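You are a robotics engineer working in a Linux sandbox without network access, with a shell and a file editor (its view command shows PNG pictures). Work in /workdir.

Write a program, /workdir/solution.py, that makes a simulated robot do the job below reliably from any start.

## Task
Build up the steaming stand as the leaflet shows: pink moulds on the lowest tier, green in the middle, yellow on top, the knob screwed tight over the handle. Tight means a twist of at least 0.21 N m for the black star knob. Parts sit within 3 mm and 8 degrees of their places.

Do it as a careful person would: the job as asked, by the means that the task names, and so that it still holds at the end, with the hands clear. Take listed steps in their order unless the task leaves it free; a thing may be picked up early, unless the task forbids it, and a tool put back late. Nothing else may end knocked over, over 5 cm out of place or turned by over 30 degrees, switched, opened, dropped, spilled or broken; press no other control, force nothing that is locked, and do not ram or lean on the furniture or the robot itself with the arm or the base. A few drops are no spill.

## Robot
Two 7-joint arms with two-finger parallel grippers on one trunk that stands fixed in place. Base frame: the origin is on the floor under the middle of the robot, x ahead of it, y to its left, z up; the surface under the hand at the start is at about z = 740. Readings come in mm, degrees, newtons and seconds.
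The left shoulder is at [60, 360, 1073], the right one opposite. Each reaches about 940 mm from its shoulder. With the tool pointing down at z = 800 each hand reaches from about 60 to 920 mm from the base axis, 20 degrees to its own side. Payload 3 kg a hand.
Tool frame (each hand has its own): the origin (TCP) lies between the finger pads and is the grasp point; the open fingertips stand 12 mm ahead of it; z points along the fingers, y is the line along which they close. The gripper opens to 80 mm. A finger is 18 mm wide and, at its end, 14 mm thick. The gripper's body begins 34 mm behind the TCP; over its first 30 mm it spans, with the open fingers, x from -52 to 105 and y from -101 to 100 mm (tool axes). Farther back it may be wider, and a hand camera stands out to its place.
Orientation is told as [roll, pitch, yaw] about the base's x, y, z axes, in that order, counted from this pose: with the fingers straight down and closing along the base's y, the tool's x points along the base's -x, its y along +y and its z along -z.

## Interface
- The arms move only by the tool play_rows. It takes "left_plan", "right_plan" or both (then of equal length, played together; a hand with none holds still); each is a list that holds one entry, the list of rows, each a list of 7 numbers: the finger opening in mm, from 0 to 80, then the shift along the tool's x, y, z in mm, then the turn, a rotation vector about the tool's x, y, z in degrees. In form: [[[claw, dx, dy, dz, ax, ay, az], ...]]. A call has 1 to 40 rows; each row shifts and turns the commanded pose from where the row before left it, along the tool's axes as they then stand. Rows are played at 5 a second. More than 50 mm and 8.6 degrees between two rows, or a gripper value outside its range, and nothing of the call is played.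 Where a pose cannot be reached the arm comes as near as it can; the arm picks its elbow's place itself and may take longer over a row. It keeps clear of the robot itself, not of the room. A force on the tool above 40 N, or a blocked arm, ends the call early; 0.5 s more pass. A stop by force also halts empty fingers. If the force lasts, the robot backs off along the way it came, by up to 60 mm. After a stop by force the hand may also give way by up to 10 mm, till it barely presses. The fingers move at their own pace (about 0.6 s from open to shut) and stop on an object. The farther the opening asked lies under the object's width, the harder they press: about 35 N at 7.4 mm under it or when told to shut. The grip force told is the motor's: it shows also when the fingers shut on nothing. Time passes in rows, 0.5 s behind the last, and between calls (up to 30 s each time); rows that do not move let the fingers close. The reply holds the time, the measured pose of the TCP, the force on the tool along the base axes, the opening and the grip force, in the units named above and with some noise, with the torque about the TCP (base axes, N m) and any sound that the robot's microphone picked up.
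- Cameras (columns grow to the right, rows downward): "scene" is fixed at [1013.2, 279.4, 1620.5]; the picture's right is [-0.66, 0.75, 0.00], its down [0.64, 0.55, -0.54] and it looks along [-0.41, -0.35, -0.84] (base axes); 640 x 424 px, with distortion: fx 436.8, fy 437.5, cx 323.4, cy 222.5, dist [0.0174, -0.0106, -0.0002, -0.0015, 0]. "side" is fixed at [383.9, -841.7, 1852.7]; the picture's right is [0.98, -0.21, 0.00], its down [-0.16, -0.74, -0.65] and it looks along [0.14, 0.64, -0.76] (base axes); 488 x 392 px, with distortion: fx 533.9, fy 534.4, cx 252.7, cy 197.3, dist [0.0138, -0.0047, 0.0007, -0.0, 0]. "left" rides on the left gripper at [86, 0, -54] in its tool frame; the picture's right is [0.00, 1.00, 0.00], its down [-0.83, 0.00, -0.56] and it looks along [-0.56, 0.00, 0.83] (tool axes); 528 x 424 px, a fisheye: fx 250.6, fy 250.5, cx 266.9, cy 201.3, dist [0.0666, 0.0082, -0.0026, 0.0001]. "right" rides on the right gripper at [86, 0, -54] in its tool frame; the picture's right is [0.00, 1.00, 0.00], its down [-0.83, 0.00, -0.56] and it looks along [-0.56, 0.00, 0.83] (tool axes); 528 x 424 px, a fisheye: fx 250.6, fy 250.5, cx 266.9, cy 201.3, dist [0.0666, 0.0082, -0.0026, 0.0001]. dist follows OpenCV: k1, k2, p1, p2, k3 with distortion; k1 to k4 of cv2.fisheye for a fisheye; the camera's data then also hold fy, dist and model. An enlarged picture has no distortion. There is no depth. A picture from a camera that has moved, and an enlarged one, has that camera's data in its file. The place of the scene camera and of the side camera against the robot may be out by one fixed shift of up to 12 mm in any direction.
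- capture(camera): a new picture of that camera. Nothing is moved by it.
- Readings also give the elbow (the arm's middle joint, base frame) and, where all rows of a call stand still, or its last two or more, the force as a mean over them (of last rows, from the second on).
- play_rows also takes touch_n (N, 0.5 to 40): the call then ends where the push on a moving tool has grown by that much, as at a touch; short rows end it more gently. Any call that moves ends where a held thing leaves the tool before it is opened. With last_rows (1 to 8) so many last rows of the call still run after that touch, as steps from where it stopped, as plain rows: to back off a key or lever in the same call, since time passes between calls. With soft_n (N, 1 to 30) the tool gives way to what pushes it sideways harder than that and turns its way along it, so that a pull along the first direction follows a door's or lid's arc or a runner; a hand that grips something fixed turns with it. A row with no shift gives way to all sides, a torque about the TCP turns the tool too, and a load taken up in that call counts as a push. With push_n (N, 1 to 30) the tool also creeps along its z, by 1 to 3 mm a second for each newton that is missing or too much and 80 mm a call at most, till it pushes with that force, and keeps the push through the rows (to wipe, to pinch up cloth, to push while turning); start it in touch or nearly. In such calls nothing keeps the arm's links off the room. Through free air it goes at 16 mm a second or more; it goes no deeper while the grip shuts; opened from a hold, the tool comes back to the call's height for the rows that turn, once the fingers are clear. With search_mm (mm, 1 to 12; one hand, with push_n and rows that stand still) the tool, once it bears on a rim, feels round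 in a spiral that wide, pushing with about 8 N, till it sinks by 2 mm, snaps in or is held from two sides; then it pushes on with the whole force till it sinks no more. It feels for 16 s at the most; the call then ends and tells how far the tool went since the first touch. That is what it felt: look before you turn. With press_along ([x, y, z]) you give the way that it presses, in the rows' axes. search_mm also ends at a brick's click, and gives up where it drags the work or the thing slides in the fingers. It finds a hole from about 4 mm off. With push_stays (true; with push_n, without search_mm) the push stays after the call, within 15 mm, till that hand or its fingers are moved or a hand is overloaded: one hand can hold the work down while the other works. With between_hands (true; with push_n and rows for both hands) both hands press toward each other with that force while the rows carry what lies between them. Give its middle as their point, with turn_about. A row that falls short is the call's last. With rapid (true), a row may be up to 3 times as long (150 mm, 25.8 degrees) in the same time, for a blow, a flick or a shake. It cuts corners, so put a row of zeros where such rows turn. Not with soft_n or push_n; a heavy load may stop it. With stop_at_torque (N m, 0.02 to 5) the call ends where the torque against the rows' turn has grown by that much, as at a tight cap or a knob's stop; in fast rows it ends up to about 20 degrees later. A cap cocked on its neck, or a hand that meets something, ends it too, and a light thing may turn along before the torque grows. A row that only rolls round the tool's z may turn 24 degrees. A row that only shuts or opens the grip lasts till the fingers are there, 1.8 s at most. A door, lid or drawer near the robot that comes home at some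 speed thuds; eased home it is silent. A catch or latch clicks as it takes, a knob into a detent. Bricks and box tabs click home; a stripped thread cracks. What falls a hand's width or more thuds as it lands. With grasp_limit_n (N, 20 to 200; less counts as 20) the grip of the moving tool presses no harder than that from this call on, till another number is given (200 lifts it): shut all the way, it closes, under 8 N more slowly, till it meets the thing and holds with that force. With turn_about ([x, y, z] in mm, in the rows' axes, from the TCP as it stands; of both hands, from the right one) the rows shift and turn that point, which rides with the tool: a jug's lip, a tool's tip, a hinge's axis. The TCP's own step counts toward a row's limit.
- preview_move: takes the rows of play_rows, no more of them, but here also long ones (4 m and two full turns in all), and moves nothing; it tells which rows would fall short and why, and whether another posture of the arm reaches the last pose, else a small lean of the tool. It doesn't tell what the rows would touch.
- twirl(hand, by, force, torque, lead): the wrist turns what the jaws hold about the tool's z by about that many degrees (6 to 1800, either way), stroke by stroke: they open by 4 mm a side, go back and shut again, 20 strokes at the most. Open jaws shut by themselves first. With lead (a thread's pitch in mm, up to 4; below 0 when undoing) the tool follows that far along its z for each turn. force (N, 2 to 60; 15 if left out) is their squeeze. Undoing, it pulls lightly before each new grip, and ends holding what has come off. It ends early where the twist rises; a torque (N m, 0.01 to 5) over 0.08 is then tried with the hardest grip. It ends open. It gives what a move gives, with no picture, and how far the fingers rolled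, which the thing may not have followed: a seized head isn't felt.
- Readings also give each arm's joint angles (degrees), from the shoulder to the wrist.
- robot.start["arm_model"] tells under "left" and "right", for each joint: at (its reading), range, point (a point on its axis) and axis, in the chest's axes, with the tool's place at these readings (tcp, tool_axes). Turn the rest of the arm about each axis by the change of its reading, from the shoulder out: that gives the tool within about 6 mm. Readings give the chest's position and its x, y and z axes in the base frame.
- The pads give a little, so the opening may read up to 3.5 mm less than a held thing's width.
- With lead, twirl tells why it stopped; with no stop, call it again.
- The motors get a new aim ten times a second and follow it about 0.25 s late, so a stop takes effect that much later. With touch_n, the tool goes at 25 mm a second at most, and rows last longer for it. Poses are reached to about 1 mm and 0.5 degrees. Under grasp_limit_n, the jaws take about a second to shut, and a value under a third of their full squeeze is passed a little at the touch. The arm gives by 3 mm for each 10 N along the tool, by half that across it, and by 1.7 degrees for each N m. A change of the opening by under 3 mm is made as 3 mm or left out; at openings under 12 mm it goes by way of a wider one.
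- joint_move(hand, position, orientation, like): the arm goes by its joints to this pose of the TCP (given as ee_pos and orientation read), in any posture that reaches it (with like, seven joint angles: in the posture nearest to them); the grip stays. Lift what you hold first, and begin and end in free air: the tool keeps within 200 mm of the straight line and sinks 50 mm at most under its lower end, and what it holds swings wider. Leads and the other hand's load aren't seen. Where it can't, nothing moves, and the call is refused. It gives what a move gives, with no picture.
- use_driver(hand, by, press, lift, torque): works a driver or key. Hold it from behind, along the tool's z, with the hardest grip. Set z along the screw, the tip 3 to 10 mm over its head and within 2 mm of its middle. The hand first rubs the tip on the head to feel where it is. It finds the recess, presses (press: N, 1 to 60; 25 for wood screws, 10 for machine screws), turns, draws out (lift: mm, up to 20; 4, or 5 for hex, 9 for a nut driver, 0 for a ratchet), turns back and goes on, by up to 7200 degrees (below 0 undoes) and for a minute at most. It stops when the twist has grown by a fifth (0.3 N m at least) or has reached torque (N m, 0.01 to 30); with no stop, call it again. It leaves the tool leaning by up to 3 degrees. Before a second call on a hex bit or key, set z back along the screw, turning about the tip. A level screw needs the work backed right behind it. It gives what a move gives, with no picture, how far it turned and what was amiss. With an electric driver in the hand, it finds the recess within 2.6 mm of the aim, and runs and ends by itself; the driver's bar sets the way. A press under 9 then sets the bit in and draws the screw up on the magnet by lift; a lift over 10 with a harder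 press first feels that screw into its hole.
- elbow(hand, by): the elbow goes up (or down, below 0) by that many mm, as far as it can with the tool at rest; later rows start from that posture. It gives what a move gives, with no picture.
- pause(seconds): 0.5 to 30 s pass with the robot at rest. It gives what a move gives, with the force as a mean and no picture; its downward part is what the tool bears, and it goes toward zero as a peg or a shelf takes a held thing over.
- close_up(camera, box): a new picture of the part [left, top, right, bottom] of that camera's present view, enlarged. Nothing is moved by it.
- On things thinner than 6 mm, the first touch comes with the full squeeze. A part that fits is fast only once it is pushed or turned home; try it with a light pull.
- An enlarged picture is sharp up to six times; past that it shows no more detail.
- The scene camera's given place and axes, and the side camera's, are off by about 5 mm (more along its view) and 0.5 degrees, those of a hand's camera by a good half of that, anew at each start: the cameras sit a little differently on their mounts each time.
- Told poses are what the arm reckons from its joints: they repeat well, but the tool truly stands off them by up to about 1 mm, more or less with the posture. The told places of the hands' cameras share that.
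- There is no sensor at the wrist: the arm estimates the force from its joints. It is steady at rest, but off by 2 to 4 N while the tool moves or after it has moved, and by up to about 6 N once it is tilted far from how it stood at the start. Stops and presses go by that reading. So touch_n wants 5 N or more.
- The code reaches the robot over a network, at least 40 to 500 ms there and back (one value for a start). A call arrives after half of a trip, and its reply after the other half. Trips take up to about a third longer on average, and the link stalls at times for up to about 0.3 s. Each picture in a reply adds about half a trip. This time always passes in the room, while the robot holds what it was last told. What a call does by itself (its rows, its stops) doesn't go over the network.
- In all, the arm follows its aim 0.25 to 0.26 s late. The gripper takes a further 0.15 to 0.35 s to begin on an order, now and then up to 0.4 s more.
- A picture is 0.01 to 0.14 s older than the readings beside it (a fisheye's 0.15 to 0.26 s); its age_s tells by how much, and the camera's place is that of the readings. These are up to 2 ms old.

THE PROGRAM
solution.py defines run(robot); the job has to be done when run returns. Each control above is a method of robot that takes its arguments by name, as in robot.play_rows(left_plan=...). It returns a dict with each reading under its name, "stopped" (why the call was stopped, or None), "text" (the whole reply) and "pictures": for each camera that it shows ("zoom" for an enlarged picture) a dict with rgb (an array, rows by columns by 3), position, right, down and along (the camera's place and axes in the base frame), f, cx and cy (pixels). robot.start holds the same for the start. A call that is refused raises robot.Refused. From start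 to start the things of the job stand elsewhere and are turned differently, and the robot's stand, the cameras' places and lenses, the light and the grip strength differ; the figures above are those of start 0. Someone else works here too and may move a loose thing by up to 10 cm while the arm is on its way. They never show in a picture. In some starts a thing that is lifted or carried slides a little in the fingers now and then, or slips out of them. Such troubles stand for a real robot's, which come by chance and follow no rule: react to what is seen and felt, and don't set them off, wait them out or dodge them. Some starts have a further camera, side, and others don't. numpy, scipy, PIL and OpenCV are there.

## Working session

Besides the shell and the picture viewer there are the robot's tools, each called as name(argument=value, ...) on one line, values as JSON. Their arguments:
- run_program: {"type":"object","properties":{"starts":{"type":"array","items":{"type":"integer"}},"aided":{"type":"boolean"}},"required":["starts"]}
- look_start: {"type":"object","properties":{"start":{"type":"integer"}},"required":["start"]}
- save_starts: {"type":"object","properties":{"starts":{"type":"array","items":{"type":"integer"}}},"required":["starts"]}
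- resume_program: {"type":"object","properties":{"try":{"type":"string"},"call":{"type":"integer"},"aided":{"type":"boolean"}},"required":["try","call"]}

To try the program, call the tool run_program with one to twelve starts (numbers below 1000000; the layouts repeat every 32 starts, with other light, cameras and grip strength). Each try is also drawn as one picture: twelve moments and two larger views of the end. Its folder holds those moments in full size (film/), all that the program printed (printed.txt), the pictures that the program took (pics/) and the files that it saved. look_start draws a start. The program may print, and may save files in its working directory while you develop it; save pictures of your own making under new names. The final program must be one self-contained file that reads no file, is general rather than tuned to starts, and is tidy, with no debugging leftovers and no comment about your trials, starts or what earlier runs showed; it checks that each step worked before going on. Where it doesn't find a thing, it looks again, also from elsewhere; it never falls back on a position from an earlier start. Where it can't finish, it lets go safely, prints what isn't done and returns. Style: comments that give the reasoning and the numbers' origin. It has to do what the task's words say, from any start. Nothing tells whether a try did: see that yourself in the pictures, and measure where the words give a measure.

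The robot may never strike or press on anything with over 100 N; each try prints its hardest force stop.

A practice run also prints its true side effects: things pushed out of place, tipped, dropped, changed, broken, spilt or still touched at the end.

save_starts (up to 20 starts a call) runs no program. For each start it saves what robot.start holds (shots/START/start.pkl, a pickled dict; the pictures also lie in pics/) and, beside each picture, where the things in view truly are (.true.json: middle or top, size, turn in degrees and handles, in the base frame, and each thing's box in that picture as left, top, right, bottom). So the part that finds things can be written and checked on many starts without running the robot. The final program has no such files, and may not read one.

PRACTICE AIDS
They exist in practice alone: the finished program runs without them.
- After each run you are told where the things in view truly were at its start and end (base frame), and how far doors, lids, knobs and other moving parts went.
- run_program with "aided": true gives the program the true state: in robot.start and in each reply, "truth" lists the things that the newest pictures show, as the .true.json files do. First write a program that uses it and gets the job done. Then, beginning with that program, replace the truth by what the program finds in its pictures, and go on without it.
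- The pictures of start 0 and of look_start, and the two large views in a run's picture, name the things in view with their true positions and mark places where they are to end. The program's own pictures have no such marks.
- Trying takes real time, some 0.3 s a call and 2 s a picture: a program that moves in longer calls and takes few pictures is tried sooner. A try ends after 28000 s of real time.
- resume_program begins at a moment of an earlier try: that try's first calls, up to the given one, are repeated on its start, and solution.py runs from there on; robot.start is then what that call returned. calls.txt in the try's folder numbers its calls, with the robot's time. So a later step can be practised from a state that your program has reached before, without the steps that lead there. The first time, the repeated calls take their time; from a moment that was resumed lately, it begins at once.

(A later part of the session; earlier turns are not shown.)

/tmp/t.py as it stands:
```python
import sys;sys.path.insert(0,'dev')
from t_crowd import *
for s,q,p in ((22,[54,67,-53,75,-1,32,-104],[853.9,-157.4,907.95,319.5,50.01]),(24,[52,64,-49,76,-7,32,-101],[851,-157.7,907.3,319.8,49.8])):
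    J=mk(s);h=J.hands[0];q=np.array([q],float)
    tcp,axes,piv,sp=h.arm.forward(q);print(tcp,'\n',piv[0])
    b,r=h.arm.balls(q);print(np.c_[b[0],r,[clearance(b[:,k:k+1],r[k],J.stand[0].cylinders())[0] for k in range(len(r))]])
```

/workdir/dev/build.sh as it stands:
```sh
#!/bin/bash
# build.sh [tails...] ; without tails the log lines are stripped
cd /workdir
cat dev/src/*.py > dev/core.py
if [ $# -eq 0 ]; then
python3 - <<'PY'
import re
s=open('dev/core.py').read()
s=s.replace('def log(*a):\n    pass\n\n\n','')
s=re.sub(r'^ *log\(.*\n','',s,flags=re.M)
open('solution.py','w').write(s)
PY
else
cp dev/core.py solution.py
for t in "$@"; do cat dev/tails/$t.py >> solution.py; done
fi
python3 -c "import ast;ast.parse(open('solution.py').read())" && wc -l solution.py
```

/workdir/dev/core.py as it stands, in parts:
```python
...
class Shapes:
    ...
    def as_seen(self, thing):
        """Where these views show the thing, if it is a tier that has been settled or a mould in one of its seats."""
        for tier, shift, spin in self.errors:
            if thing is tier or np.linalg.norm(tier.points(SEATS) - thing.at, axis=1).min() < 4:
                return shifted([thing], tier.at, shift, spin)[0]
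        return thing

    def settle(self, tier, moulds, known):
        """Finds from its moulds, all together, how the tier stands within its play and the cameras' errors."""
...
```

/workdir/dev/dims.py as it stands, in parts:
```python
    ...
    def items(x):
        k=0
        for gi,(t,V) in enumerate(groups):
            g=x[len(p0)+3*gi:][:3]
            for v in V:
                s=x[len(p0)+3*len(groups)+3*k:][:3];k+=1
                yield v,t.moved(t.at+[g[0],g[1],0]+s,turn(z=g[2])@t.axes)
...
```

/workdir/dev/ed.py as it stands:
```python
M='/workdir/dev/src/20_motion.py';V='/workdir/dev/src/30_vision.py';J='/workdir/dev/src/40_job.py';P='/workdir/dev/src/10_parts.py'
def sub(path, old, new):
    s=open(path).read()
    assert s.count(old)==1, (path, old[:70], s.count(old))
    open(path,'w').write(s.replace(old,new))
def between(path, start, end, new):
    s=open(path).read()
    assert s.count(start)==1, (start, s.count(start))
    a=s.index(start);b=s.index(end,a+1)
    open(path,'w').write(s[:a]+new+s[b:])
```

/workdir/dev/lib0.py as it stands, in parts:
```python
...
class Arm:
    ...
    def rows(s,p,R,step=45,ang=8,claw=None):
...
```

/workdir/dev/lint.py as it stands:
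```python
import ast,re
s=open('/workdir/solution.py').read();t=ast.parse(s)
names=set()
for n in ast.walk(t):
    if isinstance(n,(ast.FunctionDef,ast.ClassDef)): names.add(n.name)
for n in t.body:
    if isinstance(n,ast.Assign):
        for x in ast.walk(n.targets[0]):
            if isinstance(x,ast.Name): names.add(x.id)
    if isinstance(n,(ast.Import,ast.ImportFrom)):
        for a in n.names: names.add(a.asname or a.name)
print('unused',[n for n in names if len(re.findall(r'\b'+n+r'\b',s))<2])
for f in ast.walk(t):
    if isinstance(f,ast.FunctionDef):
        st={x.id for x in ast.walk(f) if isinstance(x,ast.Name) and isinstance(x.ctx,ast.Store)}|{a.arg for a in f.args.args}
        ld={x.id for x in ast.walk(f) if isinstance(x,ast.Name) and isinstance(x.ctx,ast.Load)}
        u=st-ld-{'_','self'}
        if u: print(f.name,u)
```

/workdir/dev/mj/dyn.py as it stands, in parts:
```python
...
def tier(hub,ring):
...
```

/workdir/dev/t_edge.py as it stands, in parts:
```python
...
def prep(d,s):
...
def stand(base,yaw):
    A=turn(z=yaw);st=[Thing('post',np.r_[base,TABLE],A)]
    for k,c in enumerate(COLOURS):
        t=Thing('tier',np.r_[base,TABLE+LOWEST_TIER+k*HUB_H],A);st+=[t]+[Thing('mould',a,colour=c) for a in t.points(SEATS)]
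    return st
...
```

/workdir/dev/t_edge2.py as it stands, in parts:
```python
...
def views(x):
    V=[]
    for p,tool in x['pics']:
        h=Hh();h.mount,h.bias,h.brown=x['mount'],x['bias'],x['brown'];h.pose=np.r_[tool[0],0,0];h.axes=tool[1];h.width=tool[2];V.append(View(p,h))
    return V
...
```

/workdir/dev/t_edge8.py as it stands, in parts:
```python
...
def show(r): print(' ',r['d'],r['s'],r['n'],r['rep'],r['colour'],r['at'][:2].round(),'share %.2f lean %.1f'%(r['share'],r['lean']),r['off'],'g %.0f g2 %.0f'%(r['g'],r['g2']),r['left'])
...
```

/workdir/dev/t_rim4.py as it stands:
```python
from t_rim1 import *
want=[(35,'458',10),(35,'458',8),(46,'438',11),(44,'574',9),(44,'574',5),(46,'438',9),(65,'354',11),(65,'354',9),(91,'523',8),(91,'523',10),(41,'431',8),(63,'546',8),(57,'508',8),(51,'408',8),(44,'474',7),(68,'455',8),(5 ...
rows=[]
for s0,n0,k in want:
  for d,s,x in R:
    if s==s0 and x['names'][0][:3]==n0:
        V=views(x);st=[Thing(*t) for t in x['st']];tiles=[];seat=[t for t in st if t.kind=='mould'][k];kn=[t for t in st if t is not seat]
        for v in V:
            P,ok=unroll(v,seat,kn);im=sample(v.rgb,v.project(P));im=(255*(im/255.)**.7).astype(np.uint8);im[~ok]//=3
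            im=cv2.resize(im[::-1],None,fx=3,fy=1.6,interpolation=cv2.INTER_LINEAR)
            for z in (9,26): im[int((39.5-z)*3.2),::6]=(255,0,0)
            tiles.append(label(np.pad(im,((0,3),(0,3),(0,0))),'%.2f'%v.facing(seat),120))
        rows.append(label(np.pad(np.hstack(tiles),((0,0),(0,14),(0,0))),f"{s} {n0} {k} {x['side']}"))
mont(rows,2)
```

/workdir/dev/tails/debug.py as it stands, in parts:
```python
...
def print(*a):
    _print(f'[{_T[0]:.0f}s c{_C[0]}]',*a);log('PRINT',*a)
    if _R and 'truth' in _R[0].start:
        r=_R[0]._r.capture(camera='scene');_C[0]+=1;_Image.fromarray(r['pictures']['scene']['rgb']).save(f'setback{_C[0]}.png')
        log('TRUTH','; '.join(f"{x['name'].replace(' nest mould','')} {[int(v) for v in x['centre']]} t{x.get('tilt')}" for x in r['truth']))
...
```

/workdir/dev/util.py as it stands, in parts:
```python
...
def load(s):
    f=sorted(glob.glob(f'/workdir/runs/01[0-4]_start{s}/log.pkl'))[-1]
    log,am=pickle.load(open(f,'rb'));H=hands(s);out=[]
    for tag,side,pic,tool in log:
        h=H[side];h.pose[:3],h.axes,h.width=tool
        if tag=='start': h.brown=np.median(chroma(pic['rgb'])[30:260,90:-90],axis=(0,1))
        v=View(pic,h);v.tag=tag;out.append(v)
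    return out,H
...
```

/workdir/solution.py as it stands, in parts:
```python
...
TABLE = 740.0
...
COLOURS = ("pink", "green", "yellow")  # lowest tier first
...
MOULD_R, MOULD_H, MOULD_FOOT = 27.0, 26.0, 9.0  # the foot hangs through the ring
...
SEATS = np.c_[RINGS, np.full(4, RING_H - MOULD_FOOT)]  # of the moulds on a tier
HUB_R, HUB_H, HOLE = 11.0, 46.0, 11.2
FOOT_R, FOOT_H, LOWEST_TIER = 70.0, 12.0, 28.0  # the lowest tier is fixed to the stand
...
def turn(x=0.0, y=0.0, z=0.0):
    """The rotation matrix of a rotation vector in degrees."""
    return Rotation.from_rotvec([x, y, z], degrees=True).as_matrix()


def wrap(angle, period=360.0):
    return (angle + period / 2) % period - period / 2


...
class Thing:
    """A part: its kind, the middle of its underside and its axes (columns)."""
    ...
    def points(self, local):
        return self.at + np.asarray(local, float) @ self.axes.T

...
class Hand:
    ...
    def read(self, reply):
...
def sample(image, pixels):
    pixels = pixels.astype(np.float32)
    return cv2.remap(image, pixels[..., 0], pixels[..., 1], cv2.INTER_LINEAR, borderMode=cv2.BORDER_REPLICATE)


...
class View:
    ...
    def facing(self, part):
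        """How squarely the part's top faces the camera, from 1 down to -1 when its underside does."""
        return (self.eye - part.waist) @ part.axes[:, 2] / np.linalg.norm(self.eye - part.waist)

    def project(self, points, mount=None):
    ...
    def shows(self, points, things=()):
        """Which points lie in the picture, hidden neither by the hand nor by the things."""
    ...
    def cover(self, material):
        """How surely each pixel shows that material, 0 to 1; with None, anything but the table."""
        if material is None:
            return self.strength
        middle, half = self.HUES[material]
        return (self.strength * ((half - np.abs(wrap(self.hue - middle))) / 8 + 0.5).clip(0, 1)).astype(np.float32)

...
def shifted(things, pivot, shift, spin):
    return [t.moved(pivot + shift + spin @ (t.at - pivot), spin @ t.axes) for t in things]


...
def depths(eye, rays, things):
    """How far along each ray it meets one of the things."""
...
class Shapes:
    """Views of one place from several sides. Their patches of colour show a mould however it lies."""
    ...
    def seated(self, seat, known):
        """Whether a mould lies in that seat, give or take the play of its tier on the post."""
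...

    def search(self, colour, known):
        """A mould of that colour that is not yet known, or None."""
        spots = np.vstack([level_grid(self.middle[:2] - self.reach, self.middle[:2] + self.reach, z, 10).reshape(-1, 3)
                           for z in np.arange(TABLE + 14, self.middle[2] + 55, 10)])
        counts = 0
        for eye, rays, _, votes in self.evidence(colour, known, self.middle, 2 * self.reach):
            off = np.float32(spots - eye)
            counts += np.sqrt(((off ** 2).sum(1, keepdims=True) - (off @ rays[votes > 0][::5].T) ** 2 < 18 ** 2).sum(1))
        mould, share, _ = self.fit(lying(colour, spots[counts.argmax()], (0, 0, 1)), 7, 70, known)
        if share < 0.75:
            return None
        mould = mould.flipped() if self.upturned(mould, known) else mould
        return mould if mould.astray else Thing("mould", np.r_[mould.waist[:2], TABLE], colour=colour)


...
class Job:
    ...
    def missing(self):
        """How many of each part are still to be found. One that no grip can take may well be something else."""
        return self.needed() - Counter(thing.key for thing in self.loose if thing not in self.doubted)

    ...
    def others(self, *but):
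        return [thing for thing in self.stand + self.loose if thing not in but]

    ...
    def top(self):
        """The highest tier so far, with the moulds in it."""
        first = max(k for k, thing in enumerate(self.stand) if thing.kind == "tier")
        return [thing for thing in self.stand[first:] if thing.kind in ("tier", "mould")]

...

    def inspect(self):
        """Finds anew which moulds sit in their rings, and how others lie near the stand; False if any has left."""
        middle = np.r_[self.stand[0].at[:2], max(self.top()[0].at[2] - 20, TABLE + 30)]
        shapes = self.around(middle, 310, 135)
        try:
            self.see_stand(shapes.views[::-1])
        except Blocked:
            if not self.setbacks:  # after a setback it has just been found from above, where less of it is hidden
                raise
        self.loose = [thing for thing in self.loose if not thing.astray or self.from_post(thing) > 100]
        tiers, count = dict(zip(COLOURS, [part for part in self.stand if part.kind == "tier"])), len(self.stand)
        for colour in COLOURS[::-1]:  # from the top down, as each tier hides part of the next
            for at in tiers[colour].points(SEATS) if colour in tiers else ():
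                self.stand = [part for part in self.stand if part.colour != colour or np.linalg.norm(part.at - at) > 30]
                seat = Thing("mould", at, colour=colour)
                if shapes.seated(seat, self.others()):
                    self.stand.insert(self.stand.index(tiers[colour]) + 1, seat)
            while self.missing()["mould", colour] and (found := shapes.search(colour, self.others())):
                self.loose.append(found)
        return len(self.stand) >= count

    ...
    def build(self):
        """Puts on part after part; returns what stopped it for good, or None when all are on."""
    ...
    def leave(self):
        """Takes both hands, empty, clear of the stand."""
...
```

```bash
cd /workdir/dev; python3 - <<'EOF'
from ed import *
sub(V,'''    def search(self, colour, known):
''','''    def rims(self, seat, known):
        """For each view from the side that shows the near wall of a seated mould: which share of its rim runs level.

        This tells more than the colour does of a mould under another tier. Seated, it gives 0.7 or
        more from every side; caught on its ring, 0.4 or less from most sides.
        """
        seat, known, shares = self.as_seen(seat), [self.as_seen(thing) for thing in known], []
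        heights = np.arange(MOULD_H - 12, MOULD_H + 8.1, 0.5)
        for view in (view for view in self.views if view.facing(seat) < 0.7):
            bearing = np.degrees(np.arctan2(*(view.eye - seat.at)[1::-1]))
            arc = MOULD_R * np.array([turn(z=bearing + angle)[:, 0] for angle in range(-48, 49, 3)])
            strips = seat.at + arc[:, None] + heights[:, None] * (0, 0, 1)  # upright lines on the wall and above it
            probes = strips[:, 4:33:14].reshape(-1, 3)
            far = np.linalg.norm(probes - view.eye, axis=1)
            free = view.shows(probes) & (depths(view.eye, np.float32((probes - view.eye) / far[:, None]), known) > far)
            pixels = view.project(strips)
            own = free.reshape(len(arc), -1).all(1) & (sample(view.cover(seat.colour), pixels).mean(1) > 0.5)
            own = np.convolve(~own, np.ones(3), "same") == 0
            if own.sum() < 12:
                continue
            tone = cv2.blur(sample(view.tone, pixels), (1, 3))[own]
            steps, best = np.linalg.norm(tone[:, 3:] - tone[:, :-3], axis=2), 0.0
            # The rim is an edge with the smooth wall below it and the noodles above. The camera may be 3 mm out.
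            for height in MOULD_H + np.arange(-3.5, 3.6, 0.5):
                off = (heights[3:] + heights[:-3]) / 2 - height
                below, edge, above = steps[:, off < -1.8], steps[:, abs(off) < 0.8], steps[:, off > 1.8]
                if above.mean() > 1.5 * below.mean():
                    best = max(best, (edge.max(1) > np.maximum(1.3 * below.max(1), 0.04)).mean())
            shares.append(best)
        return shares

    def search(self, colour, known):
''')
between(J,'''        tiers, count = dict(zip(COLOURS, [part''','''            while self.missing()["mould", colour] and''','''        tiers, count = dict(zip(COLOURS, [part for part in self.stand if part.kind == "tier"])), len(self.stand)
        for colour in COLOURS[::-1]:  # from the top down, as each tier hides part of the next
            if moulds := [part for part in self.stand if part.colour == colour]:
                shapes.settle(tiers[colour], moulds, self.others())
            for at in tiers[colour].points(SEATS) if colour in tiers else ():
                self.check_seat(shapes, tiers[colour], Thing("mould", at, colour=colour))
''')
sub(J,'''    def inspect(self):
''','''    def check_seat(self, shapes, tier, seat):
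        """Counts a mould in that seat as part of the stand, or no longer, by what the views show."""
        counted = [part for part in self.stand if part.key == seat.key and np.linalg.norm(part.at - seat.at) < 30]
        self.stand = [part for part in self.stand if part not in counted]
        if tier is not self.top()[0]:
            # Once a covered mould has been found out of its seat, it takes two sides to clear it.
            rims = shapes.rims(seat, self.others())
            if min(rims, default=1) < 0.55 or not (counted or len(rims) > 1):
                return
        if shapes.seated(seat, self.others()):
            self.stand.insert(self.stand.index(tier) + 1, seat)

    def inspect(self):
''')
EOF
./build.sh; cp ../solution.py /tmp/new.py; cp bak/final_b.py ../solution.py
cat > t_rim5.py <<'EOF'
from t_edge2 import *
R=pickle.load(open('/workdir/dev/rim.pkl','rb'))
def one(a):
    d,s,x=a;V=views(x);rng=np.random.default_rng(s);rows=[]
    st=[Thing(*t) for t in x['st']];dx=np.r_[rng.normal(size=2)*1.5,0]
    for k in range(3):
        m=st[1+5*k:6+5*k];st[1+5*k:6+5*k]=shifted(m,m[0].at,np.r_[x['base'],m[0].at[2]]+dx-m[0].at,turn(z=wrap(x['yaw']-m[0].yaw,90)+rng.normal()*(2.5 if k<2 else 1)))
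    sh=Shapes(V,np.r_[x['base'],840.],135)
    for k in (2,1,0):
        sh.settle(st[1+5*k],st[2+5*k:6+5*k],st)
        for j,seat in enumerate(st[2+5*k:6+5*k]):
            if k<2: rows.append((min(r:=sh.rims(seat,[t for t in st if t is not seat]),default=1),d,s,x['names'][0],4*k+j,seat.colour,np.round(r,2)))
    return rows
if __name__=='__main__':
    from multiprocessing import Pool
    with Pool(2) as P: rows=sum(P.map(one,R,1),[])
    print(len(rows),np.bincount([len(r[-1]) for r in rows]))
    for r in sorted(rows,key=lambda r:r[0])[:30]: print(*r[1:])
EOF
time python3 t_rim5.py 2>&1 | head -40; cat tails/t9.py | head -40; sed -n 528,549p ../runs/055_start62/calls.txt | tr '\n' ';'; sed -n 270,304p /tmp/new.py; sed -n 368,376p /tmp/new.py
```

```text
2024 solution.py
656 [ 13 155 325 163]
055 62 597_zoom 6 green [0.   0.55 1.  ]
055 62 610_zoom 6 green [0.   0.52]
051 46 438_zoom 4 green [0.]
051 46 438_zoom 7 green [0.79 0.  ]
051 46 575_zoom 7 green [0.]
051 46 606_zoom 7 green [0.]
051 46 685_zoom 7 green [0.]
051 44 474_zoom 5 green [0.83 0.18]
051 44 574_zoom 5 green [0.61 0.21]
051 46 575_zoom 4 green [0.33 0.96]
051 44 474_zoom 7 green [0.33 0.82]
051 44 574_zoom 7 green [0.33 0.88]
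051 46 685_zoom 4 green [0.36 0.92]
051 46 606_zoom 4 green [0.39 0.42]
051 42 632_zoom 4 green [0.6]
051 42 606_zoom 4 green [0.7]
055 65 354_zoom 0 pink [0.78]
055 62 597_zoom 0 pink [0.85]
055 67 400_zoom 0 pink [0.86]
055 67 468_zoom 0 pink [0.88]
055 63 560_zoom 1 pink [0.88 1.   1.  ]
053 59 494_zoom 0 pink [0.91]
053 52 467_zoom 1 pink [1.   1.   0.91]
051 35 458_zoom 3 pink [0.91]
051 32 377_zoom 1 pink [1.   1.   0.91]
050 30 507_zoom 3 pink [1.   0.91]
050 30 564_zoom 6 green [1.   0.91 1.  ]
051 48 488_zoom 7 green [0.94 1.   1.  ]
053 52 411_zoom 1 pink [0.94 1.   1.  ]
051 46 575_zoom 1 pink [0.94 1.  ]


def _test(robot):
    job=Job(robot);job.take_stock()
    for trial in range(3):
        knob=[t for t in job.loose if t.kind=='knob'][0]
        _,place,hand,held=job.choose([knob],job.free_places(knob))
        job.pick(hand,knob,held)
        # topple it: let go with a tilted hand
        hand.move(raised(hand.pose,40));real=hand.held
        hand.held=real.moved(axes=turn(y=-36)@real.axes)
        tilt=hand.poses_for(hand.held,place,15)[0,4]
        if tilt<0: hand.held=real.moved(axes=turn(y=36)@real.axes)
        hand.held=hand.held.moved(hand.held.at+(0,0,1))
        job.setbacks=trial*2
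        job.set_down(hand,job.free_places(knob)[trial:])
        job.loose.pop();job.setbacks=1;job.tried=[]
        print('dropped')
        for k in range(7):
            try:
                job.free_hands();job.survey(job.stand[0].at)
                ks=[t for t in job.loose if t.kind=='knob']
                if not ks: raise Blocked('no knob')
                print('knob',ks[0].at,round(ks[0].lean))
                knob,_,hand,held=job.choose(ks,job.free_places(ks[0]))
                job.pick(hand,knob,held);hand.move(raised(hand.pose,60));job.see_held(hand)
                print('held',round(hand.held.lean,1));job.set_down(hand,job.free_places(knob));break
            except Blocked as e:
                print('Setback',e);job.setbacks+=1
    job.leave()
_run=_test
528 1351.6 s play_rows;529 1352.6 s play_rows;530 1353.6 s play_rows;531 1354.5 s play_rows;532 1355.6 s play_rows;533 1356.6 s play_rows;534 1357.6 s play_rows;535 1358.5 s play_rows;536 1360.3 s play_rows;537 1360.6 s close_up;538 1364.7 s play_rows;539 1365.0 s close_up;540 1368.8 s play_rows;541 1369.0 s close_up;542 1372.9 s play_rows;543 1373.2 s close_up;544 1377.8 s play_rows;545 1378.1 s close_up;546 1385.6 s play_rows;547 1392.4 s play_rows;548 1392.6 s capture;549 1393.7 s close_up;
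    def __init__(self, robot, side):
        self.robot, self.side = robot, side
        self.sign = 1.0 if side == "left" else -1.0
        self.arm = Linkage(robot.start["arm_model"][side], np.array(robot.start["chest position"]))
        self.claw = 80.0
        self.held = None          # the held part, in tool axes
        self.mount = np.zeros(6)  # how the camera truly sits, against its told place
        self.bias = 0.0           # by how much the arm tells its place too high
        self.read(robot.start)
        self.home = self.pose.copy()
        self.lens = robot.start["pictures"][side]
        self.eye = self.axes.T @ (self.lens["position"] - self.pose[:3])
        self.eye_axes = self.axes.T @ np.stack([self.lens[k] for k in ("right", "down", "along")], 1)
        # Most of the first picture's upper half is bare table.
        self.brown = np.median(chroma(self.lens["rgb"])[30:260, 90:-90], axis=(0, 1))
        self.rest = np.array([380.0, 500.0 * self.sign, 1050.0, 180.0, 0.0])
        # The other arm's resting hand and its shoulder, as cylinders with 50 mm to spare.
        self.other_arm = np.array([[x, -y * self.sign, 150, TABLE, 2000] for x, y in ((370, 500), (60, 360))])

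    def read(self, reply):
        self.joints = np.array(reply[f"{self.side}_joint angles"])
        self.width = reply[f"{self.side}_gripper_width"]
        self.force = np.array(reply[f"{self.side}_force"])
        self.twist = reply[f"{self.side}_moment"][2]
        turned = Rotation.from_euler("xyz", reply[f"{self.side}_orientation"], degrees=True)
        self.axes = turned.as_matrix() @ np.diag([-1.0, 1.0, -1.0])
        # The last joint tells in which full turn the yaw lies.
        about = 180 + self.arm.spins[6, 2] * (self.joints[6] - self.arm.home[6])
        yaw = np.degrees(np.arctan2(self.axes[0, 1], -self.axes[1, 1]))
        tilt = np.degrees(np.arctan2(self.axes[2, 0], -self.axes[2, 2]))
        self.pose = np.r_[reply[f"{self.side}_ee_pos"], about + wrap(yaw - about), tilt]
        self.pose[2] -= self.bias

    def play(self, rows, **options):
    def reset(self):
        """Goes to rest by the joints, in the posture that lies nearest to that of the start."""
        posture = self.arm.follow(self.arm.home, np.linspace(self.home, self.rest, 13)[None, 1:])[0][0, -1]
        if np.abs(posture - self.joints).max() > 20:
            self.move(np.r_[self.pose[:2], self.rest[2], self.pose[3:]])
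            self.read(self.robot.joint_move(hand=self.side, position=self.rest[:3].tolist(), orientation=[0, 0, 0],
                                            like=posture.tolist()))

    def roll_room(self):
real	0m30.421s
user	0m57.828s
sys	0m1.065s
```

save_starts(starts=[62])

```text
shots/62: start.pkl, pics/000_scene.true.json, pics/000_right.true.json, pics/000_left.true.json, pics/000_side.true.json
```

```bash
cd /workdir/dev; sed -i "s/^want=.*/want=[(42,'632',4),(42,'606',4),(65,'354',0),(62,'597',0)]/" t_rim4.py; python3 t_rim4.py; python3 - <<'EOF'
from t_edge import *
H,view,groups=prep('055',62)
st=pickle.load(open('/workdir/shots/62/start.pkl','rb'))
def lit(v):
    if isinstance(v,dict): return {k:lit(x) for k,x in v.items() if k not in('rgb','text','truth')}
    if isinstance(v,(list,tuple)): return [lit(x) for x in v]
    if isinstance(v,np.ndarray): return v.tolist()
    if isinstance(v,np.generic): return v.item()
    return v
S=lit(st);S['pictures']={k:S['pictures'][k] for k in('left','right')}
C={k:(h.mount.tolist(),float(h.bias),h.brown.tolist()) for k,h in H.items()}
open('tails/r62.py','w').write(f'''

_S={S!r}
_C={C!r}
class _P:
    def __init__(s,r,start): s._r,s.start=r,start
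    def __getattr__(s,n): return getattr(s._r,n)
def run(robot):
    now=robot.start
    for p in _S['pictures'].values():
        for k in ('position','right','down','along'): p[k]=np.array(p[k])
        p['rgb']=np.zeros((424,528,3),np.uint8)
    job=Job(_P(robot,_S))
    for h in job.hands:
        m,h.bias,b=_C[h.side];h.mount,h.brown=np.array(m),np.array(b);h.read(now);h.claw=h.width
    base=np.array([648.,41.2]);A=turn(z=1);job.stand=[Thing('post',np.r_[base,TABLE],A)]
    for k,c in enumerate(COLOURS):
        t=Thing('tier',np.r_[base,TABLE+LOWEST_TIER+k*HUB_H],A);job.stand+=[t]+[Thing('mould',a,colour=c) for a in t.points(SEATS)]
    job.stand+=[Thing('handle',np.r_[base,906]),Thing('knob',np.r_[base,919.4])];job.tight=True;job.span=(-300,260,850)
    old=job.inspect
    def inspect():
        r=old();print('inspect',r,len(job.stand),[(t.name,t.at.round().tolist(),round(t.lean)) for t in job.loose if t.astray]);return r
    job.inspect=inspect
    adv=job.advance
    def advance():
        adv();print('step',len(job.stand),job.stand[-1].name)
    job.advance=advance
    try: job.inspect()
    except Blocked as e: print(e)
    job.setbacks=1
    reason=job.build();job.leave();print('end',reason)
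''')
EOF
cat /tmp/new.py tails/r62.py > ../solution.py; wc -c tails/r62.py
```

```text
4447 tails/r62.py
```

View /workdir/view/a.png

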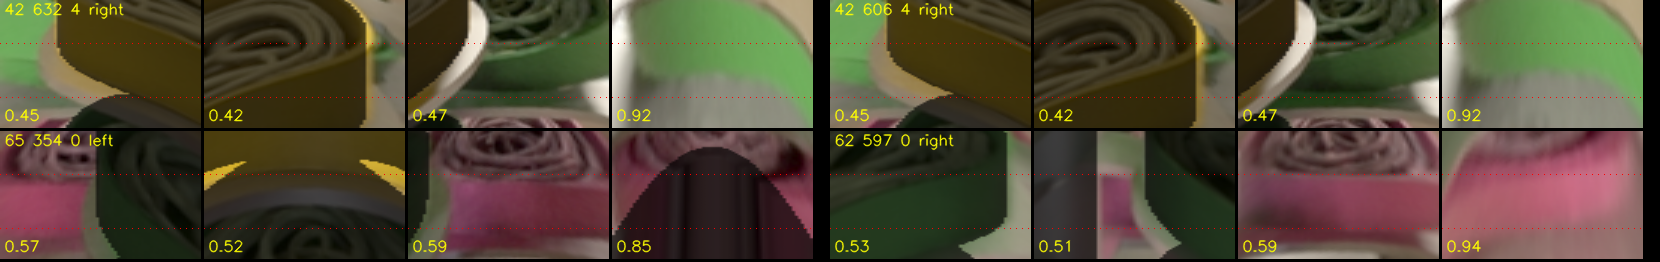

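```bash
cd /workdir/dev; python3 - <<'EOF'
from ed import *
sub(J,'min(rims, default=1) < 0.55','min(rims, default=1) < 0.7')
sub(V,'''Seated, it gives 0.7 or
        more from every side; caught on its ring, 0.4 or less from most sides.''','''Seated, it gives 0.8 or
        more from every side; caught on its ring, 0.6 or less from most sides.''')
EOF
./build.sh; python3 lint.py | head; cp ../solution.py /tmp/new.py; cat /tmp/new.py tails/r62.py > ../solution.py
```

```text
2024 solution.py
unused []
```

resume_program(try="055_start62", call=537, aided=false)

```text
start 62: the program ran to its end; ended at 5995 s after 1828 calls; force stops 0; side effects: none; picture: runs/057_start62/film.png
truly, at the start (base frame, mm): steaming stand base middle [647.0, 41.0, 837.0], turned -89.0 degrees; pink nest mould middle [586.0, 194.0, 753.0], turned -97.0 degrees; pink nest mould middle [605.0, -243.0, 753.0], turned -24.0 degrees; pink nest mould middle [440.0, -72.0, 753.0], turned -68.0 degrees; pink nest mould middle [416.0, -165.0, 753.0], turned -111.0 degrees; steaming tier middle [825.0, 131.0, 763.0], turned 177.0 degrees; green nest mould middle [845.0, 255.0, 753.0], turned 166.0 degrees; green nest mould middle [498.0, -249.0, 753.0], turned -19.0 degrees; green nest mould middle [877.0, -243.0, 753.0], turned 175.0 degrees; green nest mould middle [462.0, 244.0, 753.0], turned 92.0 degrees; steaming tier middle [828.0, -81.0, 763.0], turned -81.0 degrees; yellow nest mould middle [438.0, 100.0, 753.0], turned -37.0 degrees; yellow nest mould middle [613.0, -113.0, 753.0], turned -54.0 degrees; yellow nest mould middle [774.0, -237.0, 753.0], turned 23.0 degrees; yellow nest mould middle [692.0, 185.0, 753.0], turned 54.0 degrees; wooden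 lifting handle middle [531.0, 69.0, 747.0], turned -103.0 degrees
truly, at the end (base frame, mm): steaming stand base middle [654.0, 40.0, 837.0], turned -117.0 degrees; pink nest mould middle [672.0, -14.0, 775.0], turned 35.0 degrees; pink nest mould middle [708.0, 58.0, 775.0], turned -123.0 degrees; pink nest mould middle [637.0, 95.0, 775.0], turned 53.0 degrees; pink nest mould middle [600.0, 23.0, 775.0], turned -50.0 degrees; steaming tier middle [654.0, 41.0, 837.0], turned 153.0 degrees; green nest mould middle [671.0, -13.0, 821.0], turned -126.0 degrees; green nest mould middle [636.0, 95.0, 821.0], turned -77.0 degrees; green nest mould middle [708.0, 58.0, 821.0], turned 152.0 degrees; green nest mould middle [600.0, 24.0, 821.0], turned 66.0 degrees; steaming tier middle [654.0, 40.0, 883.0], turned -117.0 degrees; yellow nest mould middle [707.0, 58.0, 867.0], turned 136.0 degrees; yellow nest mould middle [636.0, 94.0, 867.0], turned 85.0 degrees; yellow nest mould middle [671.0, -14.0, 867.0], turned -1.0 degrees; yellow nest mould middle [601.0, 23.0, 867.0], turned -104.0 degrees; wooden lifting handle middle [654.0, 40.0, 913.0], turned 64.0 degrees
ould', [582.0, 27.0, 839.0], 117)]
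step 15 yellow mould
step 14 yellow mould
step 13 yellow mould
step 12 yellow mould
step 11 tier
inspect True 10 [('green mould', [596.0, 32.0, 814.0], 15)]
step 10 green mould
inspect True 10 [('green mould', [522.0, -300.0, 758.0], 90)]
step 10 green mould
step 10 green mould
step 10 green mould
Setback: a green mould does not seem to sit in its ring.
inspect False 8 [('green mould', [624.0, 100.0, 816.0], 29), ('green mould', [608.0, 25.0, 815.0], 21), ('green mould', [674.0, 4.0, 827.0], 74)]
inspect True 8 [('green mould', [742.0, -300.0, 758.0], 90), ('green mould', [608.0, 26.0, 816.0], 22), ('green mould', [626.0, 100.0, 817.0], 28)]
step 8 green mould
inspect True 8 [('green mould', [742.0, -300.0, 758.0], 90), ('green mould', [522.0, -300.0, 758.0], 90), ('green mould', [607.0, 23.0, 815.0], 22)]
step 8 green mould
inspect True 8 [('green mould', [742.0, -300.0, 758.0], 90), ('green mould', [522.0, -300.0, 758.0], 90), ('green mould', [502.0, 260.0, 758.0], 90)]
step 8 green mould
step 8 green mould
step 8 green mould
step 8 green mould
step 8 green mould
step 8 green mould
step 8 green mould
step 8 green mould
step 8 green mould
step 8 green mould
step 8 green mould
step 8 green mould
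step 8 green mould
step 8 green mould
step 8 green mould
step 8 green mould
step 8 green mould
step 8 green mould
step 8 green mould
step 8 green mould
step 8 green mould
step 8 green mould
step 8 green mould
step 8 green mould
step 8 green mould
step 8 green mould
step 8 green mould
step 8 green mould
step 8 green mould
step 8 green mould
step 8 green mould
step 8 green mould
step 8 green mould
step 8 green mould
step 8 green mould
step 8 green mould
step 8 green mould
step 8 green mould
step 8 green mould
step 8 green mould
step 8 green mould
step 8 green mould
step 8 green mould
step 8 green mould
step 8 green mould
step 8 green mould
step 8 green mould
step 8 green mould
step 8 green mould
step 8 green mould
step 8 green mould
step 8 green mould
step 8 green mould
step 8 green mould
step 8 green mould
step 8 green mould
step 8 green mould
step 8 green mould
step 8 green mould
step 8 green mould
step 9 green mould
step 10 green mould
inspect True 11 []
step 11 green mould
step 12 tier
step 13 yellow mould
step 14 yellow mould
step 15 yellow mould
inspect True 16 []
step 16 yellow mould
Setback: the post is no longer where it was seen.
inspect True 16 []
inspect True 17 []
step 17 handle
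inspect True 18 []
step 18 knob
end None
```

```bash
cd /workdir; cp dev/bak/final_b.py solution.py; cp /tmp/new.py dev/bak/rim_untested.py; cmp solution.py runs/055_start62/solution.py && echo "solution.py is the build of the last full batch"; head -20 runs/057_start62/printed.txt | cut -c1-160
```

```text
solution.py is the build of the last full batch
inspect False 17 [('green mould', [579.0, 30.0, 838.0], 112)]
inspect True 17 [('green mould', [595.0, 34.0, 844.0], 176)]
inspect True 16 [('green mould', [598.0, 29.0, 842.0], 179)]
step 16 handle
inspect True 15 [('green mould', [582.0, 27.0, 839.0], 117)]
step 15 yellow mould
step 14 yellow mould
step 13 yellow mould
step 12 yellow mould
step 11 tier
inspect True 10 [('green mould', [596.0, 32.0, 814.0], 15)]
step 10 green mould
inspect True 10 [('green mould', [522.0, -300.0, 758.0], 90)]
step 10 green mould
step 10 green mould
step 10 green mould
Setback: a green mould does not seem to sit in its ring.
inspect False 8 [('green mould', [624.0, 100.0, 816.0], 29), ('green mould', [608.0, 25.0, 815.0], 21), ('green mould', [674.0, 4.0, 827.0], 74)]
inspect True 8 [('green mould', [742.0, -300.0, 758.0], 90), ('green mould', [608.0, 26.0, 816.0], 22), ('green mould', [626.0, 100.0, 817.0], 28)]
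step 8 green mould
```

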